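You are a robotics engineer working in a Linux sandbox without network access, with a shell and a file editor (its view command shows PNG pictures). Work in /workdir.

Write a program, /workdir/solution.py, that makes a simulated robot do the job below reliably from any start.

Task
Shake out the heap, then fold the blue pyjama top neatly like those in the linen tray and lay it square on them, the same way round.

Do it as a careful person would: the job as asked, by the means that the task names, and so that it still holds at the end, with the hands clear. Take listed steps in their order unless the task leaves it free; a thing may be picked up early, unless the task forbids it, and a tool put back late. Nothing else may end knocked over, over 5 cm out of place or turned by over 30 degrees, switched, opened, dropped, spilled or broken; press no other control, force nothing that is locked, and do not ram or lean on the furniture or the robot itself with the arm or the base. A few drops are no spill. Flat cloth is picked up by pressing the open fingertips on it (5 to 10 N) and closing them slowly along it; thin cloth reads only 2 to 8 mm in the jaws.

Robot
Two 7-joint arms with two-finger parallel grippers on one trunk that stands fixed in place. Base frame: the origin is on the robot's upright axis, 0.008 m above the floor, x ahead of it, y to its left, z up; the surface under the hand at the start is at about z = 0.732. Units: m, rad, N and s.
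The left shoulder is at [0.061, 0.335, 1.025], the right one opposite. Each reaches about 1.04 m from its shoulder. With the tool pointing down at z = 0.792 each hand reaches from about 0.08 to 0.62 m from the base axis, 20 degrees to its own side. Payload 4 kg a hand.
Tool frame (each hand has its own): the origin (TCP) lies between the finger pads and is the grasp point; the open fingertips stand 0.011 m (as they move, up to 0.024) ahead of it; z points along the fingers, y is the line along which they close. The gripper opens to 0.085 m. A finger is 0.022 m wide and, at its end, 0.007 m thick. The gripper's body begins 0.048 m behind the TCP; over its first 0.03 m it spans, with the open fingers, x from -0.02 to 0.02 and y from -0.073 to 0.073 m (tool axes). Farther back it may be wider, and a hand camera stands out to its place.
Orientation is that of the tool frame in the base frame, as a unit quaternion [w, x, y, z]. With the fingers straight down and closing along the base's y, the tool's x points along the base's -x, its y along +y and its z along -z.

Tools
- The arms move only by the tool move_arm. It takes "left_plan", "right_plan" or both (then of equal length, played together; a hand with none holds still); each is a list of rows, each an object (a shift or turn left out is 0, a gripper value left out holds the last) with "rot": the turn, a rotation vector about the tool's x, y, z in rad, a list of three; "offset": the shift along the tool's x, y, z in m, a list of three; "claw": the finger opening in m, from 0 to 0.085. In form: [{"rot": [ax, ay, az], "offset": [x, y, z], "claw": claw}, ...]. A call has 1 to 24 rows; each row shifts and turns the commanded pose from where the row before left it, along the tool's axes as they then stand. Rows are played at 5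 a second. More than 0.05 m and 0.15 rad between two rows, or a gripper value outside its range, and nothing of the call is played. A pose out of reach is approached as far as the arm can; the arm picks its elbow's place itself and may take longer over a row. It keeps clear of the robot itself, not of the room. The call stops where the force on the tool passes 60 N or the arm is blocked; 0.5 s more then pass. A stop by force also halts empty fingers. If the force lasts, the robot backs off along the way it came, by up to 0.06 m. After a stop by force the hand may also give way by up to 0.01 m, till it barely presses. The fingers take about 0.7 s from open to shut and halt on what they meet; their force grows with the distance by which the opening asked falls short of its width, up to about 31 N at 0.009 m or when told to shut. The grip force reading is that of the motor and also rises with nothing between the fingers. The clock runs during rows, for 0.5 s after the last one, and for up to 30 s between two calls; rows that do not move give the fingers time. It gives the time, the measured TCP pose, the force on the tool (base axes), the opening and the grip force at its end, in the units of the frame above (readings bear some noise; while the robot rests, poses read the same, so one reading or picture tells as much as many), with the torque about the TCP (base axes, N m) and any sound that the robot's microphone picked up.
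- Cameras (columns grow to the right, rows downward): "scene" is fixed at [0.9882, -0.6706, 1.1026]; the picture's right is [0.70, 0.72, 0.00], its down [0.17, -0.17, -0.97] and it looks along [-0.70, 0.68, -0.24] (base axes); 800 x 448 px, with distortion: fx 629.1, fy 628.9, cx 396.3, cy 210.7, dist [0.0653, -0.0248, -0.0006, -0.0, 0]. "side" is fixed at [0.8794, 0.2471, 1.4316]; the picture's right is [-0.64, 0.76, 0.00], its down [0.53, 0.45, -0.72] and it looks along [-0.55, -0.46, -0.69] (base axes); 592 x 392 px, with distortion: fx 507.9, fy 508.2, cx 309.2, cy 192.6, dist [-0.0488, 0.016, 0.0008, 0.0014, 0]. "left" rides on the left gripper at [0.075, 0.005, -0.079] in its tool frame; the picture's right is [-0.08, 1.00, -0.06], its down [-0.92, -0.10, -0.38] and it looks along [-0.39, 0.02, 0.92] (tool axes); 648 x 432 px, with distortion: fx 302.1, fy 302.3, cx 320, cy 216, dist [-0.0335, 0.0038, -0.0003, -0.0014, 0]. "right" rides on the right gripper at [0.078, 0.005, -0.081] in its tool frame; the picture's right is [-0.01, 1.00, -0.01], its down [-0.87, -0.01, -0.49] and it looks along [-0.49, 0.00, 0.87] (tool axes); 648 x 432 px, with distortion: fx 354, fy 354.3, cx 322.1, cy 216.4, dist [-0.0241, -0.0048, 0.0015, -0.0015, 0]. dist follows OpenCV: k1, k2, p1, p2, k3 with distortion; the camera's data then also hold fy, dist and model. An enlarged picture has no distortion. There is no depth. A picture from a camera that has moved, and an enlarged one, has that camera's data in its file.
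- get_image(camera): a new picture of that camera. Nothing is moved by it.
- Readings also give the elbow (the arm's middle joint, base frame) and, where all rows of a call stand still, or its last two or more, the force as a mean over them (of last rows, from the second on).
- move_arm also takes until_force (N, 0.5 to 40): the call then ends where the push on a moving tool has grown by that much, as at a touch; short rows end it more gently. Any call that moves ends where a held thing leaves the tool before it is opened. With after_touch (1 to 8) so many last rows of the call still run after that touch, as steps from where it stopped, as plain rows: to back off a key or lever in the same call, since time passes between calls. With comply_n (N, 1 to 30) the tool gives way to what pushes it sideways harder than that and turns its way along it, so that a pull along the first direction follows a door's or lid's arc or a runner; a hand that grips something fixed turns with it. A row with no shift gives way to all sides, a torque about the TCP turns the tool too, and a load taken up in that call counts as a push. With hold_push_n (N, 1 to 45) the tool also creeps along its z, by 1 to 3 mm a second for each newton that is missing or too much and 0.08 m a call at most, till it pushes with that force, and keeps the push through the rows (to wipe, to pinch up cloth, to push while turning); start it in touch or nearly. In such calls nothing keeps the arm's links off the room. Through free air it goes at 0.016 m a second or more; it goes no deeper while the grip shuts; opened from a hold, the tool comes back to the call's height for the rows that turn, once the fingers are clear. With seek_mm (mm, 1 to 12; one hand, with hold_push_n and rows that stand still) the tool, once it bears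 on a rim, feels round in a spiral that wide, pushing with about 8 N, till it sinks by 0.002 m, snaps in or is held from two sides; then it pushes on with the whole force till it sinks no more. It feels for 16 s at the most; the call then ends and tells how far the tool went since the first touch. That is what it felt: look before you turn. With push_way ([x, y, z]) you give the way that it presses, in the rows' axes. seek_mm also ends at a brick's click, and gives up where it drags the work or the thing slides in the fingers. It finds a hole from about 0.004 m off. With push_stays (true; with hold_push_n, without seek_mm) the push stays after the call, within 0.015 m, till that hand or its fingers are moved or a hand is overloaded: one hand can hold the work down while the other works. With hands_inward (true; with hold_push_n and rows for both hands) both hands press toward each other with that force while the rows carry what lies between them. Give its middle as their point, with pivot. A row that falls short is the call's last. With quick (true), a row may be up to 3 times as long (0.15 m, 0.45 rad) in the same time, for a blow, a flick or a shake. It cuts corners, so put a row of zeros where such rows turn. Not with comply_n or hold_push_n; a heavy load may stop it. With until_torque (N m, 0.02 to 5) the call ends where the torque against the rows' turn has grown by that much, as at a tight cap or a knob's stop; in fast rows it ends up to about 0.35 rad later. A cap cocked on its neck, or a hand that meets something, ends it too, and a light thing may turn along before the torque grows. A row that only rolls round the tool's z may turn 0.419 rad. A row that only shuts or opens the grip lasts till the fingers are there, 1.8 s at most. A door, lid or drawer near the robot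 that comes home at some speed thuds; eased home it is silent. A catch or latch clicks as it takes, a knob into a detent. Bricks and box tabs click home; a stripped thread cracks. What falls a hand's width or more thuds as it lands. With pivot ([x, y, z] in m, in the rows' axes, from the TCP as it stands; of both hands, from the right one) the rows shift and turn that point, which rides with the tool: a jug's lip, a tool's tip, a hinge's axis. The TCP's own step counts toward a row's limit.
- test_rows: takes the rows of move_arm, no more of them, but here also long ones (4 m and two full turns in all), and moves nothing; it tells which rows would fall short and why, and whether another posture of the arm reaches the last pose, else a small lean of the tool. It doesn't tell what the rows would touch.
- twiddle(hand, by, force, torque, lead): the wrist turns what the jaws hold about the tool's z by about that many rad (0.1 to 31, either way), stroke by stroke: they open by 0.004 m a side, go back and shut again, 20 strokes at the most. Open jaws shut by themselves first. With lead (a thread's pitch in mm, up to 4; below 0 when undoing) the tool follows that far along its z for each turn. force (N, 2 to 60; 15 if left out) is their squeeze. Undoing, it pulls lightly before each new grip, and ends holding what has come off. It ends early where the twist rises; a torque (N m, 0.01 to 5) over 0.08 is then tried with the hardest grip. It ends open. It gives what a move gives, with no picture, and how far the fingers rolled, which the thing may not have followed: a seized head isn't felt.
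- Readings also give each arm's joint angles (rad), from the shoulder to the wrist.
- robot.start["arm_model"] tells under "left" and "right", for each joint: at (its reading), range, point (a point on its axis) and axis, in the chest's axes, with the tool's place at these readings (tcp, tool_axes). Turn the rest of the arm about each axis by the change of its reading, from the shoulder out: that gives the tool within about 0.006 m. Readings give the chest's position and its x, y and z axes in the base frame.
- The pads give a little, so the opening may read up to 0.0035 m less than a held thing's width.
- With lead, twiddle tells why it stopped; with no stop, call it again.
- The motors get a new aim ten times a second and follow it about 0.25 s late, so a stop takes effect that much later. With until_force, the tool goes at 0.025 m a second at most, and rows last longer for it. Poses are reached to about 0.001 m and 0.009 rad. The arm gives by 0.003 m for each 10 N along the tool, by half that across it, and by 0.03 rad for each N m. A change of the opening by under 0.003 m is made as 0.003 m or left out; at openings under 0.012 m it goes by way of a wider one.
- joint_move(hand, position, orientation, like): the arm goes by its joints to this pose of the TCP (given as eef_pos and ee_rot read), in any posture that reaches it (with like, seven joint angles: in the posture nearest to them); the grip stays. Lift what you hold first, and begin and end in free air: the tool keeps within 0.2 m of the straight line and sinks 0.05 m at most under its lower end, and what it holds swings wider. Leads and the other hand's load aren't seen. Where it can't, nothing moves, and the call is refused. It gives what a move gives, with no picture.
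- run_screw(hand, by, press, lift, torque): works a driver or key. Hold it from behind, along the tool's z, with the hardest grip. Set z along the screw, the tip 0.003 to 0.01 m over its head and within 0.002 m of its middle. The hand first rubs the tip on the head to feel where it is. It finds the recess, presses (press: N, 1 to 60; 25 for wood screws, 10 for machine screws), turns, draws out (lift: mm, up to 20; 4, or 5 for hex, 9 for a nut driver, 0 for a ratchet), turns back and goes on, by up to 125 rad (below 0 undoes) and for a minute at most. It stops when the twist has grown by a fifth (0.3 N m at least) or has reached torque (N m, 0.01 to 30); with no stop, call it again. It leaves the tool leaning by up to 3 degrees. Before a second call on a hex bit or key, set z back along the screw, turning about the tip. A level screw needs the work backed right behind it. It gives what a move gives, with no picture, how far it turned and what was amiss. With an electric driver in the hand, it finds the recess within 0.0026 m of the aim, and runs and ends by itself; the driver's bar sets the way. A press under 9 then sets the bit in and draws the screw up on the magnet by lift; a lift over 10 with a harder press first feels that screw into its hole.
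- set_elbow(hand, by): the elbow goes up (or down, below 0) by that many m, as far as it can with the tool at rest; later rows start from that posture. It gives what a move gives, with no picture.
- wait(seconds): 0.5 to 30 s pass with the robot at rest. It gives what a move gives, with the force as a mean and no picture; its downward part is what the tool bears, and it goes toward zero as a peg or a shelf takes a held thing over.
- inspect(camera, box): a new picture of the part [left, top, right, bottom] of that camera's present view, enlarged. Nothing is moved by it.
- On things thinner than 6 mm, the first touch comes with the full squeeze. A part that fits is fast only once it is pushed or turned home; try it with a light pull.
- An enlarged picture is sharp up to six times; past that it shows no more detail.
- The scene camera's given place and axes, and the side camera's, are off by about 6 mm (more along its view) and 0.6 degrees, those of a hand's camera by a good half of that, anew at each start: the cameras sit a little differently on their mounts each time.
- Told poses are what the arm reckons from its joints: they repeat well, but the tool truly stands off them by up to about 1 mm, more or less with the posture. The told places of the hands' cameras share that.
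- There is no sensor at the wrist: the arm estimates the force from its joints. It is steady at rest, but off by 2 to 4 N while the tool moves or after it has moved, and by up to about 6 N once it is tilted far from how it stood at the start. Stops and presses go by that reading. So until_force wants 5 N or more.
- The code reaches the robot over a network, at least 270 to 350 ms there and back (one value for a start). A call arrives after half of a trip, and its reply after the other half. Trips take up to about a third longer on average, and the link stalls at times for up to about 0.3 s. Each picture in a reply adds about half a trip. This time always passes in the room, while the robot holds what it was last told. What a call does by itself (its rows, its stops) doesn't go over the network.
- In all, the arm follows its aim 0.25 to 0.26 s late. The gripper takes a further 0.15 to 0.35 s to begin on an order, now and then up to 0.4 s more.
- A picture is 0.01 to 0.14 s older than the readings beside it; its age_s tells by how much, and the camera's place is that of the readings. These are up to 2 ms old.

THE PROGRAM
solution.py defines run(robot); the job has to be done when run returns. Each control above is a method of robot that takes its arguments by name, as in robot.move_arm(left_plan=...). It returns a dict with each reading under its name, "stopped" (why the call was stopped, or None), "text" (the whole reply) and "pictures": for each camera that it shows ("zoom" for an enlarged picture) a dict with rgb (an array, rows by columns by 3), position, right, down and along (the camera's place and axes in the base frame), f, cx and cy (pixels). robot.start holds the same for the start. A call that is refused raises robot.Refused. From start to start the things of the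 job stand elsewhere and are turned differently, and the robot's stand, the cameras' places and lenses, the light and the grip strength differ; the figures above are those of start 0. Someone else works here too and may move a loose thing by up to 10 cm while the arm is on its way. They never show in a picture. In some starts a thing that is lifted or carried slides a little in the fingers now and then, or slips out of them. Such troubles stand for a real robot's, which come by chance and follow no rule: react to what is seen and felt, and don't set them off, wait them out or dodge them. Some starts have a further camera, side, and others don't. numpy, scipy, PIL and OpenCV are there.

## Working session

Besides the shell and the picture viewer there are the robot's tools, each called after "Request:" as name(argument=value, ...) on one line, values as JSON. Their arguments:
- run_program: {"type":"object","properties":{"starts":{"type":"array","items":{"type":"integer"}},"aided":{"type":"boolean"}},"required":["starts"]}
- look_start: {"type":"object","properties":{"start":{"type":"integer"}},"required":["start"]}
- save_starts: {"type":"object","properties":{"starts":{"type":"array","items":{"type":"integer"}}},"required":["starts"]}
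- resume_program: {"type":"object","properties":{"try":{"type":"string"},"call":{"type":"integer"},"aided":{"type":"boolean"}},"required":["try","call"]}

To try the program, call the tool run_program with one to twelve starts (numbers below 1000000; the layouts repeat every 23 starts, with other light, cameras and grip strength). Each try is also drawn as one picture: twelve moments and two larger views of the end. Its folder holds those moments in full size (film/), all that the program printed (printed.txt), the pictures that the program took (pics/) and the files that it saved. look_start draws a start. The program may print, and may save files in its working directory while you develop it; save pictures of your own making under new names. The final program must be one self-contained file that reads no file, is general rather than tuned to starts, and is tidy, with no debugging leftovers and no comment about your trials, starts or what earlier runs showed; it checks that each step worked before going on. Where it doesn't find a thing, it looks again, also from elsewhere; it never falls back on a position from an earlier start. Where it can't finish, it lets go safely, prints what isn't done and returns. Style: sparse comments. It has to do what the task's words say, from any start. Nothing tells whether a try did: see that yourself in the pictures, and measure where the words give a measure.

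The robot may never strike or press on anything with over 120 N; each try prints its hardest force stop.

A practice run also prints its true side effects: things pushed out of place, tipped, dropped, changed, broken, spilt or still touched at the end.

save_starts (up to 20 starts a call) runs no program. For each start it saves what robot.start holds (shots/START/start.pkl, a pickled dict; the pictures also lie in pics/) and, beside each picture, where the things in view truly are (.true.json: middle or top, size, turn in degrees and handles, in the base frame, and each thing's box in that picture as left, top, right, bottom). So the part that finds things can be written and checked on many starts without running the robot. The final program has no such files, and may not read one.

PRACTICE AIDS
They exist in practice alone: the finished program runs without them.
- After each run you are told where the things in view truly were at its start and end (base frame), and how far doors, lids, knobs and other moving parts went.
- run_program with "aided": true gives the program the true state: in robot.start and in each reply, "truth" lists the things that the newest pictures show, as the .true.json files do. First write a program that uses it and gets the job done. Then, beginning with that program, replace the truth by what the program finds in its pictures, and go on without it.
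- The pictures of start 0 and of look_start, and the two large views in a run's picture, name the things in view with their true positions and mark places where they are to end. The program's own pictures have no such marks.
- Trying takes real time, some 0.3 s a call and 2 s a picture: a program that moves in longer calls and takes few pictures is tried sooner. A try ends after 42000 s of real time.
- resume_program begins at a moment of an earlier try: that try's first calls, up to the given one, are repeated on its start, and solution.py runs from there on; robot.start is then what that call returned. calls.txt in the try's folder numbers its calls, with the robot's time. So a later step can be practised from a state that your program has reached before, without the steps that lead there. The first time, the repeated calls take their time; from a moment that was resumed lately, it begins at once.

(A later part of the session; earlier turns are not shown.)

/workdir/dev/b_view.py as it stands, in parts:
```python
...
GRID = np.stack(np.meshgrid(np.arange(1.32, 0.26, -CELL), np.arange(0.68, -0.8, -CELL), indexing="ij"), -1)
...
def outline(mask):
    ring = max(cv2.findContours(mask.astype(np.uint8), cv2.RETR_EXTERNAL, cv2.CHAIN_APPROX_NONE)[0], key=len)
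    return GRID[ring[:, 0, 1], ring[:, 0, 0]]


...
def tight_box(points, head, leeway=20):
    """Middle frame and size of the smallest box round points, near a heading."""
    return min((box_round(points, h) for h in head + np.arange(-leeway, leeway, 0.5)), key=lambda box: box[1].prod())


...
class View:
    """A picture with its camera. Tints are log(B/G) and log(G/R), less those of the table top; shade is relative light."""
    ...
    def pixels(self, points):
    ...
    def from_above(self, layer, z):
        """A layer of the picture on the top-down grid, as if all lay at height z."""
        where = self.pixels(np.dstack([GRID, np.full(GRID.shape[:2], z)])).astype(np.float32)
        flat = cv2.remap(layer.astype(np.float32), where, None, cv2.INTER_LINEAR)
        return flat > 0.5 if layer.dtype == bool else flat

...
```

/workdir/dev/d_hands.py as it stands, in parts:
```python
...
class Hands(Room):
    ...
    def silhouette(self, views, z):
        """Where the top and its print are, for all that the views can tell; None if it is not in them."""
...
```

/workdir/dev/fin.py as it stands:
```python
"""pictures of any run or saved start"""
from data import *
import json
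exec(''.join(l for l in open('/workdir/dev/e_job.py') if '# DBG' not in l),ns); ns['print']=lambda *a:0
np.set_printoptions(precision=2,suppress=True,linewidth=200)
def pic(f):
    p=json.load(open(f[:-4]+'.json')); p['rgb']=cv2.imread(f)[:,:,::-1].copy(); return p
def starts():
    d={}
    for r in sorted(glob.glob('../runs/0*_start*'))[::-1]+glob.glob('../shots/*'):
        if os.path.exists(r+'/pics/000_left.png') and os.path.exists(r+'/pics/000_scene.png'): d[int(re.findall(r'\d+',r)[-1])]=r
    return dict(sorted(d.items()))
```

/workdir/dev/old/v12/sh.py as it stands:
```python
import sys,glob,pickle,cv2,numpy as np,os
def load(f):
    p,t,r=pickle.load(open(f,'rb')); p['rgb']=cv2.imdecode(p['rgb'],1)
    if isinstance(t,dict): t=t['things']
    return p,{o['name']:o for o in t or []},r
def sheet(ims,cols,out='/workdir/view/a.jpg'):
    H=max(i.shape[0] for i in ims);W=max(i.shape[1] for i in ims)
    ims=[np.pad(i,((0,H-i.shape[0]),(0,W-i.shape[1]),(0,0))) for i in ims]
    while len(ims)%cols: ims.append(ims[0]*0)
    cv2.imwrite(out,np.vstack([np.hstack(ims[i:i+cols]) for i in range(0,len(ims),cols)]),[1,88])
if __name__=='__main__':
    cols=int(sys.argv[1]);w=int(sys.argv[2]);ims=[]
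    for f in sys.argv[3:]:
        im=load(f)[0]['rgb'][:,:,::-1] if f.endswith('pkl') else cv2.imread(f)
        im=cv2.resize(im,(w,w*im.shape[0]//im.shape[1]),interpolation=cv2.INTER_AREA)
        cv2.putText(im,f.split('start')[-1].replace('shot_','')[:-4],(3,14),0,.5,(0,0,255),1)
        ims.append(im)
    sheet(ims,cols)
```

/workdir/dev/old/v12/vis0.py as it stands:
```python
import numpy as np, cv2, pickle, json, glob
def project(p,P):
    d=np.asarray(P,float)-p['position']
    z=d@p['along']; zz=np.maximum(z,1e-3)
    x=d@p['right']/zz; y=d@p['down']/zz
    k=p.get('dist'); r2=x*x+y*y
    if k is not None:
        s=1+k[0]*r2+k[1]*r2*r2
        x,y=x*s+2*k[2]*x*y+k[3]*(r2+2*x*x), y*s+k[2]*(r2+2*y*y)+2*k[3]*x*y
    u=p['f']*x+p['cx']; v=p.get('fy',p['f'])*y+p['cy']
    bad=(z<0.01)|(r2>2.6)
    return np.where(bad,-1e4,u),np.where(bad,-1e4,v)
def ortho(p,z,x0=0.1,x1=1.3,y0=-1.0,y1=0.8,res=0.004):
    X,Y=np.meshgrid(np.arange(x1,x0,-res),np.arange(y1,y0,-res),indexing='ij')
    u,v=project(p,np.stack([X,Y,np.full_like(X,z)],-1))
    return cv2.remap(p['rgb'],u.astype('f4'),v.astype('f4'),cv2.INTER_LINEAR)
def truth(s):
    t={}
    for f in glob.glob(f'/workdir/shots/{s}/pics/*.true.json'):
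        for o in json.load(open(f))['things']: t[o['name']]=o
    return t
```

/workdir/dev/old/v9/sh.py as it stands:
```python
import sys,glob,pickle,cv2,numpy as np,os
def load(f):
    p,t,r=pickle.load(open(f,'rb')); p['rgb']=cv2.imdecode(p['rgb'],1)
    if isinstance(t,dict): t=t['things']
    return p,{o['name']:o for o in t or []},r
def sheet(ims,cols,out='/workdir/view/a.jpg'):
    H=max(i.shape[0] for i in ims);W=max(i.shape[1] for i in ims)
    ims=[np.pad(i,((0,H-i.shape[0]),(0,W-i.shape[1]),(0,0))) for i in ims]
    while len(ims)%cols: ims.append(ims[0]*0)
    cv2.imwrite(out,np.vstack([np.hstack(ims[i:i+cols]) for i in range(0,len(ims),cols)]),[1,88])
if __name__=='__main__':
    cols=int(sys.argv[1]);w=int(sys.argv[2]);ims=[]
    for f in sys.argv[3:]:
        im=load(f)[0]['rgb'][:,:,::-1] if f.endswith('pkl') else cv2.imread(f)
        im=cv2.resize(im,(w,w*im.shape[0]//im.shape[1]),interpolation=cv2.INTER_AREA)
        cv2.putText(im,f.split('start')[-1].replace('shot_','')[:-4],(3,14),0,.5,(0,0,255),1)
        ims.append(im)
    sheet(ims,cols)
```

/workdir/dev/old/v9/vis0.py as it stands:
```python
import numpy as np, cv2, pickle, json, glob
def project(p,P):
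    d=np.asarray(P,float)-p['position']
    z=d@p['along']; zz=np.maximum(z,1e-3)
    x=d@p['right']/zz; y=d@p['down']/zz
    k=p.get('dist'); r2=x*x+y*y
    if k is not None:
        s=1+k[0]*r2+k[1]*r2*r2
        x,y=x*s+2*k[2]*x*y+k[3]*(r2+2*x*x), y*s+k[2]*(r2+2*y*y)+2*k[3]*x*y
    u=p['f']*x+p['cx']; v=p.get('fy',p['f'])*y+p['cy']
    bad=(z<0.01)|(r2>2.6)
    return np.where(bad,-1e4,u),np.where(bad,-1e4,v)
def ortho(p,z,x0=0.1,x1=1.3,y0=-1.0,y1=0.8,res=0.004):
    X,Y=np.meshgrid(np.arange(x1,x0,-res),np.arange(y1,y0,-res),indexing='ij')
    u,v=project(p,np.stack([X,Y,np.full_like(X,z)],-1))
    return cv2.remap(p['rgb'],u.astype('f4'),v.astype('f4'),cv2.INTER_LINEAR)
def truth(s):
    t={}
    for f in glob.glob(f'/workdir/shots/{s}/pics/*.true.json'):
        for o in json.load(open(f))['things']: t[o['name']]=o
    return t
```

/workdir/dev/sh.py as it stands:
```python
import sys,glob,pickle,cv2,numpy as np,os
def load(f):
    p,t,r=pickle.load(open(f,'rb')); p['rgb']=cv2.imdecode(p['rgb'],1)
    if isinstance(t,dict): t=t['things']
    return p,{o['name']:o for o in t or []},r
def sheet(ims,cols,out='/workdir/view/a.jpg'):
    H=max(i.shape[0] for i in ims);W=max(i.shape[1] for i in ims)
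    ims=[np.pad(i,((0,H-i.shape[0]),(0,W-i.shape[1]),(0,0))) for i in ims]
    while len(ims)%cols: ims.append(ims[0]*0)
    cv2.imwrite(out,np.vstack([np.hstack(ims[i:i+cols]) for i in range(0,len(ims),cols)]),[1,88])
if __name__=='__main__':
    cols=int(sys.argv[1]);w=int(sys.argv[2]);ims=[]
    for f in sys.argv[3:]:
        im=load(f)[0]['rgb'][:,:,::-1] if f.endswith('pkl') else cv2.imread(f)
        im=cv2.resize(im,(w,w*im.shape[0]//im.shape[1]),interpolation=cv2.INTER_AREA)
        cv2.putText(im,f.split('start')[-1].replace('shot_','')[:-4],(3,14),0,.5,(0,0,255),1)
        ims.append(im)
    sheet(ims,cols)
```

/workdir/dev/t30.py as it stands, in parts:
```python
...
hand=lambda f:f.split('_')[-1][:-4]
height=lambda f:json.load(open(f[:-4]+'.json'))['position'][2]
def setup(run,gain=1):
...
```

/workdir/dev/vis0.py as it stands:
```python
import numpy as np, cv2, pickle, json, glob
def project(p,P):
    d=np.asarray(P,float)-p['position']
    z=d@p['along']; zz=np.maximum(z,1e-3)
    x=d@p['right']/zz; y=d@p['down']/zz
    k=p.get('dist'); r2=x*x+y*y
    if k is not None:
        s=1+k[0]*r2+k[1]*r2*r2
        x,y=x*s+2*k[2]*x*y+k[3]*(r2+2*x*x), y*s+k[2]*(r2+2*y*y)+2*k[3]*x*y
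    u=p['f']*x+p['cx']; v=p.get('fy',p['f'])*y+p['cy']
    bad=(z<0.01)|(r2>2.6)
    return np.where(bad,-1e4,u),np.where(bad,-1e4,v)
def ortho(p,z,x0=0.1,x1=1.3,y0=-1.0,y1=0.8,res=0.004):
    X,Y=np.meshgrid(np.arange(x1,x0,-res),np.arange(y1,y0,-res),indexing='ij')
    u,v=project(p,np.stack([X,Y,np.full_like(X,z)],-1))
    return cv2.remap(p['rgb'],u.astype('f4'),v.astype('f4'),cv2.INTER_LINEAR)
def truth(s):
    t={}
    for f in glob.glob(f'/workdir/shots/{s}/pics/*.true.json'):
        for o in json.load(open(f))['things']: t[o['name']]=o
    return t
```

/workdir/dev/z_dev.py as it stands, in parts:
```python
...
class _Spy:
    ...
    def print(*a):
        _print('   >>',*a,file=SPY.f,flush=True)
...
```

View /workdir/view/a.jpg

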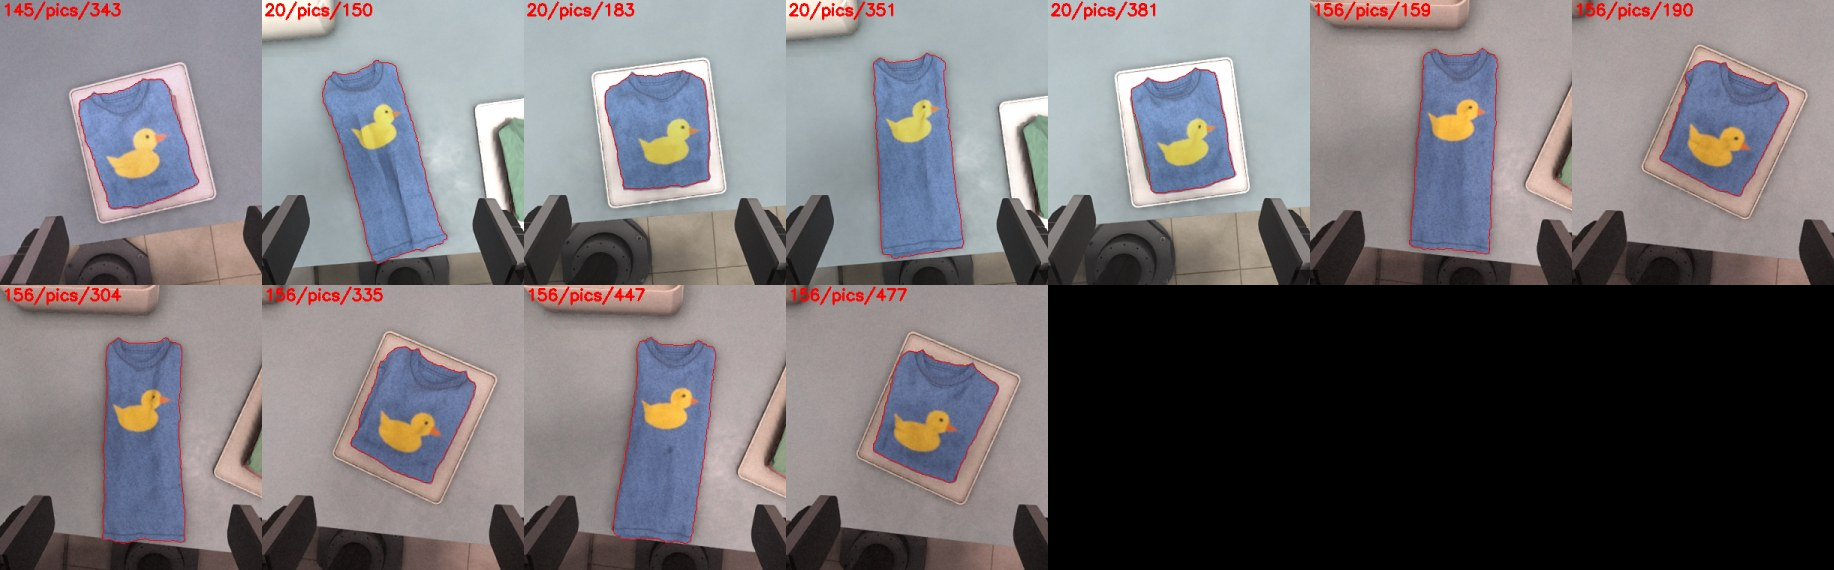

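```bash
cd /workdir/dev; python3 - <<'E'
from t30 import *
b,V,t,fs,asked=setup('../runs/038_start145'); ims=[]
R=[f for f in fs if hand(f)=='right']; H=[round(height(f)-b.z,2) for f in R]
print([(os.path.basename(f)[:3],h) for f,h in zip(R,H)])
i=next(i for i in range(4,len(R)) if H[i]<.47)
for f in R[i-2:i]+R[i+2:i+10]:
    v=V(f); im=v.rgb[:,:,::-1].copy(); s=b.silhouette([v],b.z+.012)
    if s: r=outline(s.mask); cv2.polylines(im,[v.pixels(np.c_[r,[b.z+.012]*len(r)]).astype(np.int32)],True,(0,0,255),1); print(f[-14:],tight_box(r,b.lane.head)[1]*1000)
    cv2.putText(im,f.split('start')[-1][:-10],(3,20),0,.7,(0,0,255),2); ims.append(cv2.resize(im,None,fx=.55,fy=.55,interpolation=cv2.INTER_AREA))
sheet(ims,5)
E
```

```text
[('008', 0.7), ('017', 0.45), ('019', 0.45), ('042', 0.66), ('053', 0.66), ('064', 0.66), ('078', 0.66), ('091', 0.66), ('100', 0.66), ('114', 0.66), ('126', 0.66), ('138', 0.66), ('150', 0.66), ('160', 0.66), ('169', 0.66), ('178', 0.66), ('182', 0.45), ('184', 0.45), ('186', 0.55), ('192', 0.55), ('194', 0.45), ('197', 0.45), ('202', 0.51), ('207', 0.55), ('214', 0.55), ('217', 0.66), ('226', 0.66), ('237', 0.66), ('248', 0.66), ('262', 0.66), ('272', 0.66), ('280', 0.66), ('289', 0.66), ('292', 0.45), ('294', 0.45), ('296', 0.55), ('303', 0.55), ('305', 0.45), ('307', 0.45), ('312', 0.51), ('343', 0.52), ('345', 0.55), ('347', 0.55), ('353', 0.55)]
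/169_right.png [435.67 272.08]
/178_right.png [431.57 220.83]
/186_right.png [434.66 227.92]
/192_right.png [432.39 226.34]
/194_right.png [423.13 229.62]
/197_right.png [433.99 227.39]
/202_right.png [435.07 224.87]
/207_right.png [432.52 226.73]
/214_right.png [434.85 228.2 ]
/217_right.png [431.28 222.52]
```

View /workdir/view/a.jpg

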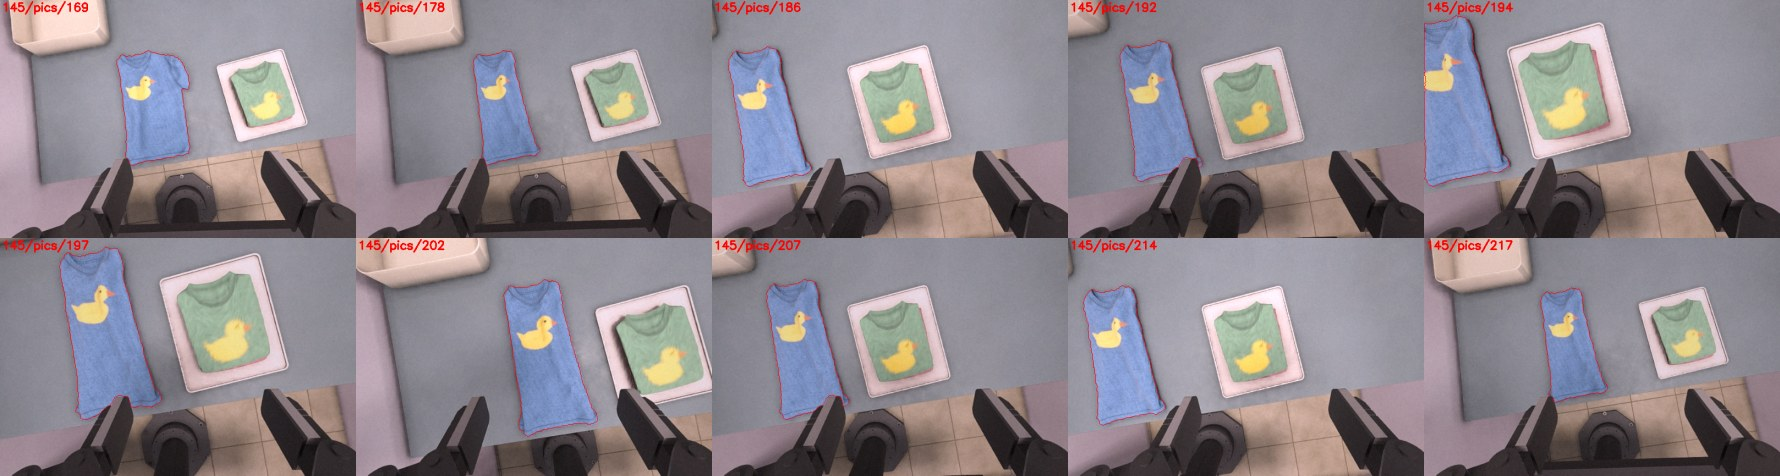

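Request:
save_starts(starts=[2040,2041,2042,2043,2044,2045,2046,2047,2048,2049,2050,2051,2052,2053,2054,2055,2056,2057,2058,2059])

```text
shots/2040: start.pkl, pics/000_scene.true.json, pics/000_right.true.json, pics/000_left.true.json, pics/000_side.true.json
shots/2041: start.pkl, pics/000_scene.true.json, pics/000_right.true.json, pics/000_left.true.json, pics/000_side.true.json
shots/2042: start.pkl, pics/000_scene.true.json, pics/000_right.true.json, pics/000_left.true.json, pics/000_side.true.json
shots/2043: start.pkl, pics/000_scene.true.json, pics/000_right.true.json, pics/000_left.true.json, pics/000_side.true.json
shots/2044: start.pkl, pics/000_scene.true.json, pics/000_right.true.json, pics/000_left.true.json, pics/000_side.true.json
shots/2045: start.pkl, pics/000_scene.true.json, pics/000_right.true.json, pics/000_left.true.json, pics/000_side.true.json
shots/2046: start.pkl, pics/000_scene.true.json, pics/000_right.true.json, pics/000_left.true.json, pics/000_side.true.json
shots/2047: start.pkl, pics/000_scene.true.json, pics/000_right.true.json, pics/000_left.true.json, pics/000_side.true.json
shots/2048: start.pkl, pics/000_scene.true.json, pics/000_right.true.json, pics/000_left.true.json, pics/000_side.true.json
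shots/2049: start.pkl, pics/000_scene.true.json, pics/000_right.true.json, pics/000_left.true.json, pics/000_side.true.json
shots/2050: start.pkl, pics/000_scene.true.json, pics/000_right.true.json, pics/000_left.true.json, pics/000_side.true.json
shots/2051: start.pkl, pics/000_scene.true.json, pics/000_right.true.json, pics/000_left.true.json, pics/000_side.true.json
shots/2052: start.pkl, pics/000_scene.true.json, pics/000_right.true.json, pics/000_left.true.json, pics/000_side.true.json
shots/2053: start.pkl, pics/000_scene.true.json, pics/000_right.true.json, pics/000_left.true.json, pics/000_side.true.json
shots/2054: start.pkl, pics/000_scene.true.json, pics/000_right.true.json, pics/000_left.true.json, pics/000_side.true.json
shots/2055: start.pkl, pics/000_scene.true.json, pics/000_right.true.json, pics/000_left.true.json, pics/000_side.true.json
shots/2056: start.pkl, pics/000_scene.true.json, pics/000_right.true.json, pics/000_left.true.json, pics/000_side.true.json
shots/2057: start.pkl, pics/000_scene.true.json, pics/000_right.true.json, pics/000_left.true.json, pics/000_side.true.json
shots/2058: start.pkl, pics/000_scene.true.json, pics/000_right.true.json, pics/000_left.true.json, pics/000_side.true.json
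shots/2059: start.pkl, pics/000_scene.true.json, pics/000_right.true.json, pics/000_left.true.json, pics/000_side.true.json
```

Request:
save_starts(starts=[2060,2061,2062,2063,2064,2065,2066,2067,2068,2069,2070,2071,2072,2073,2074,2075,2076,2077,2078,2079])

```text
shots/2060: start.pkl, pics/000_scene.true.json, pics/000_right.true.json, pics/000_left.true.json, pics/000_side.true.json
shots/2061: start.pkl, pics/000_scene.true.json, pics/000_right.true.json, pics/000_left.true.json, pics/000_side.true.json
shots/2062: start.pkl, pics/000_scene.true.json, pics/000_right.true.json, pics/000_left.true.json, pics/000_side.true.json
shots/2063: start.pkl, pics/000_scene.true.json, pics/000_right.true.json, pics/000_left.true.json, pics/000_side.true.json
shots/2064: start.pkl, pics/000_scene.true.json, pics/000_right.true.json, pics/000_left.true.json, pics/000_side.true.json
shots/2065: start.pkl, pics/000_scene.true.json, pics/000_right.true.json, pics/000_left.true.json, pics/000_side.true.json
shots/2066: start.pkl, pics/000_scene.true.json, pics/000_right.true.json, pics/000_left.true.json, pics/000_side.true.json
shots/2067: start.pkl, pics/000_scene.true.json, pics/000_right.true.json, pics/000_left.true.json, pics/000_side.true.json
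shots/2068: start.pkl, pics/000_scene.true.json, pics/000_right.true.json, pics/000_left.true.json, pics/000_side.true.json
shots/2069: start.pkl, pics/000_scene.true.json, pics/000_right.true.json, pics/000_left.true.json, pics/000_side.true.json
shots/2070: start.pkl, pics/000_scene.true.json, pics/000_right.true.json, pics/000_left.true.json, pics/000_side.true.json
shots/2071: start.pkl, pics/000_scene.true.json, pics/000_right.true.json, pics/000_left.true.json, pics/000_side.true.json
shots/2072: start.pkl, pics/000_scene.true.json, pics/000_right.true.json, pics/000_left.true.json, pics/000_side.true.json
shots/2073: start.pkl, pics/000_scene.true.json, pics/000_right.true.json, pics/000_left.true.json, pics/000_side.true.json
shots/2074: start.pkl, pics/000_scene.true.json, pics/000_right.true.json, pics/000_left.true.json, pics/000_side.true.json
shots/2075: start.pkl, pics/000_scene.true.json, pics/000_right.true.json, pics/000_left.true.json, pics/000_side.true.json
shots/2076: start.pkl, pics/000_scene.true.json, pics/000_right.true.json, pics/000_left.true.json, pics/000_side.true.json
shots/2077: start.pkl, pics/000_scene.true.json, pics/000_right.true.json, pics/000_left.true.json, pics/000_side.true.json
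shots/2078: start.pkl, pics/000_scene.true.json, pics/000_right.true.json, pics/000_left.true.json, pics/000_side.true.json
shots/2079: start.pkl, pics/000_scene.true.json, pics/000_right.true.json, pics/000_left.true.json, pics/000_side.true.json
```

Request:
save_starts(starts=[2080,2081,2082,2083,2084,2085,2086,2087,2088,2089,2090,2091,2092,2093,2094,2095,2096,2097,2098,2099])

```text
shots/2080: start.pkl, pics/000_scene.true.json, pics/000_right.true.json, pics/000_left.true.json, pics/000_side.true.json
shots/2081: start.pkl, pics/000_scene.true.json, pics/000_right.true.json, pics/000_left.true.json, pics/000_side.true.json
shots/2082: start.pkl, pics/000_scene.true.json, pics/000_right.true.json, pics/000_left.true.json, pics/000_side.true.json
shots/2083: start.pkl, pics/000_scene.true.json, pics/000_right.true.json, pics/000_left.true.json, pics/000_side.true.json
shots/2084: start.pkl, pics/000_scene.true.json, pics/000_right.true.json, pics/000_left.true.json, pics/000_side.true.json
shots/2085: start.pkl, pics/000_scene.true.json, pics/000_right.true.json, pics/000_left.true.json, pics/000_side.true.json
shots/2086: start.pkl, pics/000_scene.true.json, pics/000_right.true.json, pics/000_left.true.json, pics/000_side.true.json
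shots/2087: start.pkl, pics/000_scene.true.json, pics/000_right.true.json, pics/000_left.true.json, pics/000_side.true.json
shots/2088: start.pkl, pics/000_scene.true.json, pics/000_right.true.json, pics/000_left.true.json, pics/000_side.true.json
shots/2089: start.pkl, pics/000_scene.true.json, pics/000_right.true.json, pics/000_left.true.json, pics/000_side.true.json
shots/2090: start.pkl, pics/000_scene.true.json, pics/000_right.true.json, pics/000_left.true.json, pics/000_side.true.json
shots/2091: start.pkl, pics/000_scene.true.json, pics/000_right.true.json, pics/000_left.true.json, pics/000_side.true.json
shots/2092: start.pkl, pics/000_scene.true.json, pics/000_right.true.json, pics/000_left.true.json, pics/000_side.true.json
shots/2093: start.pkl, pics/000_scene.true.json, pics/000_right.true.json, pics/000_left.true.json, pics/000_side.true.json
shots/2094: start.pkl, pics/000_scene.true.json, pics/000_right.true.json, pics/000_left.true.json, pics/000_side.true.json
shots/2095: start.pkl, pics/000_scene.true.json, pics/000_right.true.json, pics/000_left.true.json, pics/000_side.true.json
shots/2096: start.pkl, pics/000_scene.true.json, pics/000_right.true.json, pics/000_left.true.json, pics/000_side.true.json
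shots/2097: start.pkl, pics/000_scene.true.json, pics/000_right.true.json, pics/000_left.true.json, pics/000_side.true.json
shots/2098: start.pkl, pics/000_scene.true.json, pics/000_right.true.json, pics/000_left.true.json, pics/000_side.true.json
shots/2099: start.pkl, pics/000_scene.true.json, pics/000_right.true.json, pics/000_left.true.json, pics/000_side.true.json
```

```bash
cd /workdir/dev; cat > t33.py <<'E'
from fin import *
R=[]
for s,r in starts().items():
    for k,c in enumerate(('left','right','scene')):
        v=View(pic(f'{r}/pics/000_{c}.png'))
        l=v.from_above(v.light,.738); a=(np.abs(GRID-[.6,-.1])<[.12,.45]).all(2)&(l>0.6*np.median(v.light))
        t=v.from_above(v.tint,.738)[a][::40]; al=spatial.distance.cdist(t,t)<.02; m=al[al.sum(1).argmax()]
        g=cv2.GaussianBlur(v.rgb.mean(2),(0,0),.6); G=lambda x:np.hypot(*np.gradient(x))
        sharp=np.percentile(G(g),99.7)/np.percentile(G(cv2.GaussianBlur(g,(0,0),3)),99.7)
        noise=np.median(np.abs(v.tint-cv2.GaussianBlur(v.tint,(0,0),3)))*100
        R.append([s,k,np.median(v.light),*t[m].mean(0),t[m].mean(0).sum(),sharp,noise])
R=np.array(R); np.save('levels2.npy',R)
for k in range(3):
    Q=R[R[:,1]==k]; print(k,len(Q))
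    for i,n in enumerate('level t0 t1 sum sharp noise'.split(),2):
        o=np.argsort(Q[:,i]); print('  ',n,*('%d:%.3g'%(Q[j,0],round(Q[j,i],2)) for j in [*o[:3],o[len(o)//2],*o[-3:]]))
E
python3 t33.py
```

```text
0 228
   level 143:72.8 2022:118 2023:119 8:159 2038:207 93:219 2042:233
   t0 77777:-0.17 2052:-0.15 77:-0.14 35:-0.02 116:0.09 143:0.1 2008:0.14
   t1 2029:-0.08 2089:-0.06 74:-0.05 65:0.06 2056:0.19 7:0.2 2068:0.2
   sum 2052:-0.19 2029:-0.15 74:-0.12 69:0.04 2008:0.21 101:0.22 2066:0.22
   sharp 2006:2.07 2060:2.1 154:2.14 42:2.74 2089:3.38 8:3.38 87:3.48
   noise 2014:0.13 2042:0.14 2046:0.14 2010:0.24 97:0.44 2029:0.45 143:0.77
1 228
   level 2077:102 2044:118 2000:118 6:160 108:208 84:224 2067:239
   t0 77777:-0.14 2010:-0.14 100:-0.14 93:-0.03 1000:0.08 2085:0.12 2008:0.13
   t1 96:-0.09 93:-0.07 2046:-0.06 2017:0.06 46:0.19 134:0.19 6:0.21
   sum 85:-0.14 2079:-0.14 98:-0.13 2081:0.04 2:0.17 133:0.17 2008:0.3
   sharp 11:2.21 2087:2.22 40:2.25 2024:2.93 2074:3.86 106:3.9 71:3.97
   noise 46:0.15 2061:0.15 2005:0.15 151:0.25 2072:0.48 96:0.49 2074:0.51
2 228
   level 2098:74.6 128:105 14:115 143:155 2035:201 2064:203 2020:221
   t0 2050:-0.16 100:-0.14 151:-0.14 2019:-0.02 86:0.09 2066:0.11 2068:0.14
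   t1 47:-0.11 139:-0.08 2044:-0.06 72:0.06 103:0.2 21:0.2 2098:0.22
   sum 139:-0.2 100:-0.17 93:-0.14 13:0.03 2066:0.19 56:0.22 2068:0.22
   sharp 4:2.47 55:2.6 57:2.6 2078:3.12 107:3.58 77777:3.61 139:3.63
   noise 40:0.13 127:0.14 2070:0.14 2005:0.24 2002:0.49 80:0.49 2098:0.73
```

```bash
cd /workdir/dev; python3 sh.py 4 470 ../shots/2067/pics/000_{right,left}.png ../shots/2042/pics/000_{left,right}.png ../shots/2098/pics/000_scene.png ../shots/2020/pics/000_scene.png ../shots/2008/pics/000_right.png ../shots/2077/pics/000_right.png
```

```text
(no output)
```

View /workdir/view/a.jpg

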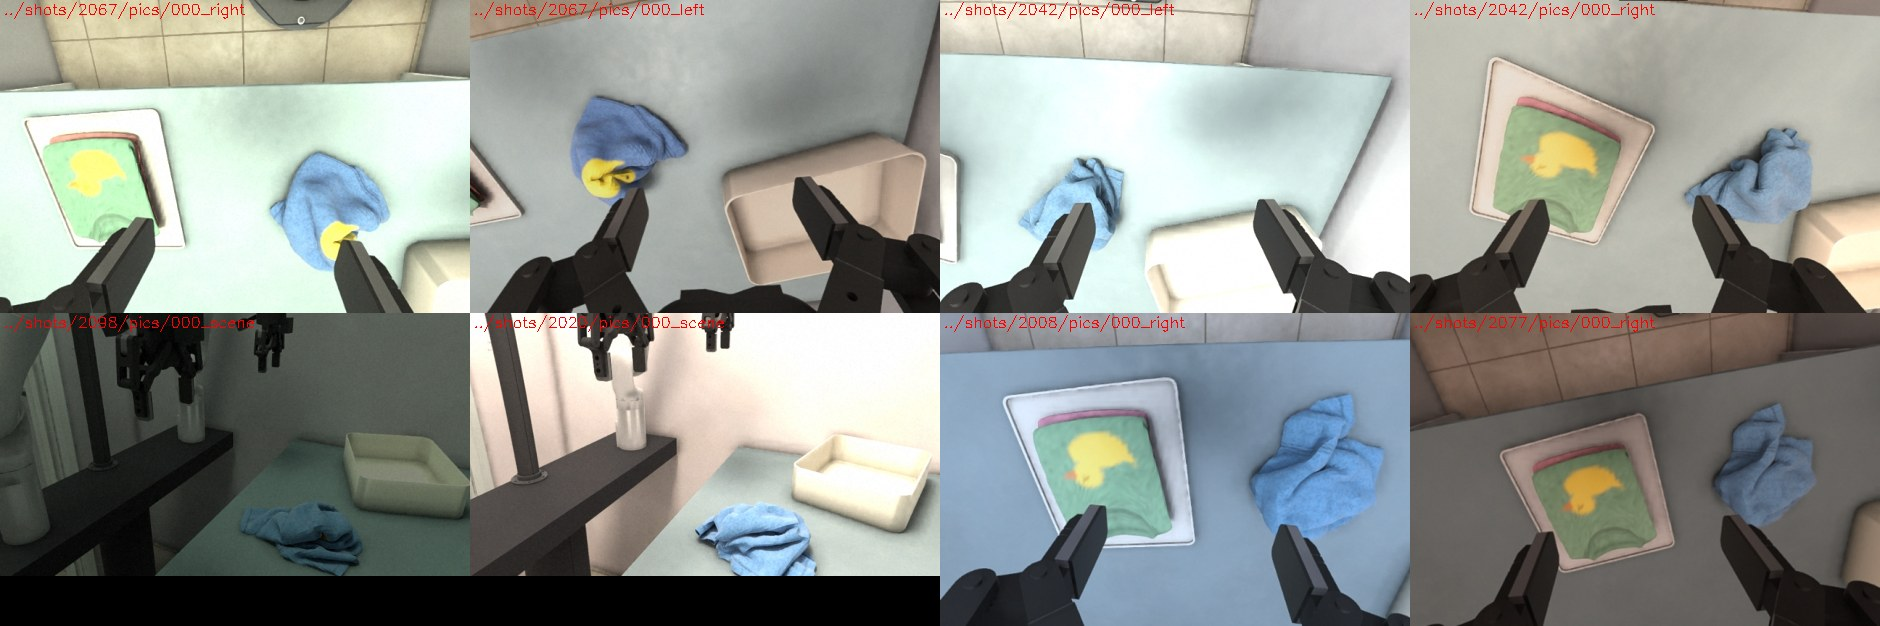

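```bash
cd /workdir/dev; ls; wc -l a_motion.py b_view.py b2_shirt.py c_room.py d_hands.py e_job.py z_dev.py; cat build.py ed.py
```

```text
a_motion.py
acts.py
b2_shirt.py
b_view.py
build.py
c_room.py
chain.py
crop.py
d_hands.py
data.py
e_job.py
ed.py
end.py
fin.py
firsts.py
hang.py
levels.npy
levels2.npy
lg.sh
looks.pkl
meas.py
mock.py
moved.py
old
ortho.py
pk.py
seq.py
sh.py
sights.py
t10.py
t11.py
t12.py
t13.py
t14.py
t15.py
t16.py
t17.py
t18.py
t19.py
t20.py
t21.py
t22.py
t23.py
t24.py
t25.py
t26.py
t27.py
t28.py
t29.py
t30.py
t31.py
t32.py
t33.py
t6.py
t7.py
t8.py
t9.py
vis0.py
x1.py
x2.py
x3.py
x4.py
x5.py
x6.py
x7.py
x8.py
x9.py
z_dev.py
  233 a_motion.py
  132 b_view.py
  110 b2_shirt.py
  281 c_room.py
  196 d_hands.py
  285 e_job.py
   39 z_dev.py
 1276 total
import sys,pickle,os
os.chdir('/workdir/dev')
MAIN="""

def run(robot):
    job = Job(robot)
    for step in (job.work, job.return_tray, job.return_tub, job.retire):
        try:
            step()
        except FAILURES as error:
            print("Not done:", error)
"""
def source():
    return ''.join(open(f).read() for f in ['a_motion.py','b_view.py','b2_shirt.py','c_room.py','d_hands.py','e_job.py'])
def final():
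    src=''.join(l for l in (source()+MAIN).splitlines(True) if not l.rstrip().endswith('# DBG'))
    compile(src,'s','exec'); assert 'VAR' not in src and 'DBG' not in src; open('../solution.py','w').write(src)
def build(main=MAIN,attempts=3):
    src=source().replace('ATTEMPTS = 8','ATTEMPTS = %d'%attempts)
    src+='''

def SAVE(b):
    import pickle; pickle.dump(dict(z=b.z,tints=b.tints,lane=(b.lane.origin,b.lane.head),corner=(b.corner.origin,b.corner.head),depth=b.depth,pile=(b.pile.frame.origin,b.pile.frame.head,b.pile.size,b.pile.top)),open('room.pkl','wb'))
def PEEK():
    try: SPY.get_image(camera='side')
    except Exception: SPY.get_image(camera='right')
    SPY.get_image(camera='scene')
'''+main+open('z_dev.py').read()
    compile(src,'s','exec'); open('../solution.py','w').write(src)

def resume(run,body):
    R=pickle.load(open(f'../runs/{run}/room.pkl','rb'))
    main=f"""
from numpy import array,float32
def revive(robot):
    R={R!r}
    b=Job(robot); b.z=R['z']; b.tints=R['tints']; b.lane=Frame(*R['lane']); b.corner=Frame(*R['corner']); b.depth=R['depth']
    p=R['pile']; b.pile=Pile(Frame(p[0],p[1]),p[2],p[3]); b.held=[]; SAVE(b)
    return b
def run(robot):
    b=revive(robot)
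"""+''.join('    '+l+'\n' for l in body.strip('\n').split('\n'))
    build(main)
import re
def sub(f,a,b,n=1):
    s=open(f).read(); assert s.count(a)>=1,(f,a); assert n==0 or s.count(a)==n,(f,a,s.count(a)); open(f,'w').write(s.replace(a,b))
def block(f,start,end,new):
    s=open(f).read(); i=s.index(start); j=s.index(end,i+1) if end else len(s); open(f,'w').write(s[:i]+new+s[j:])
```

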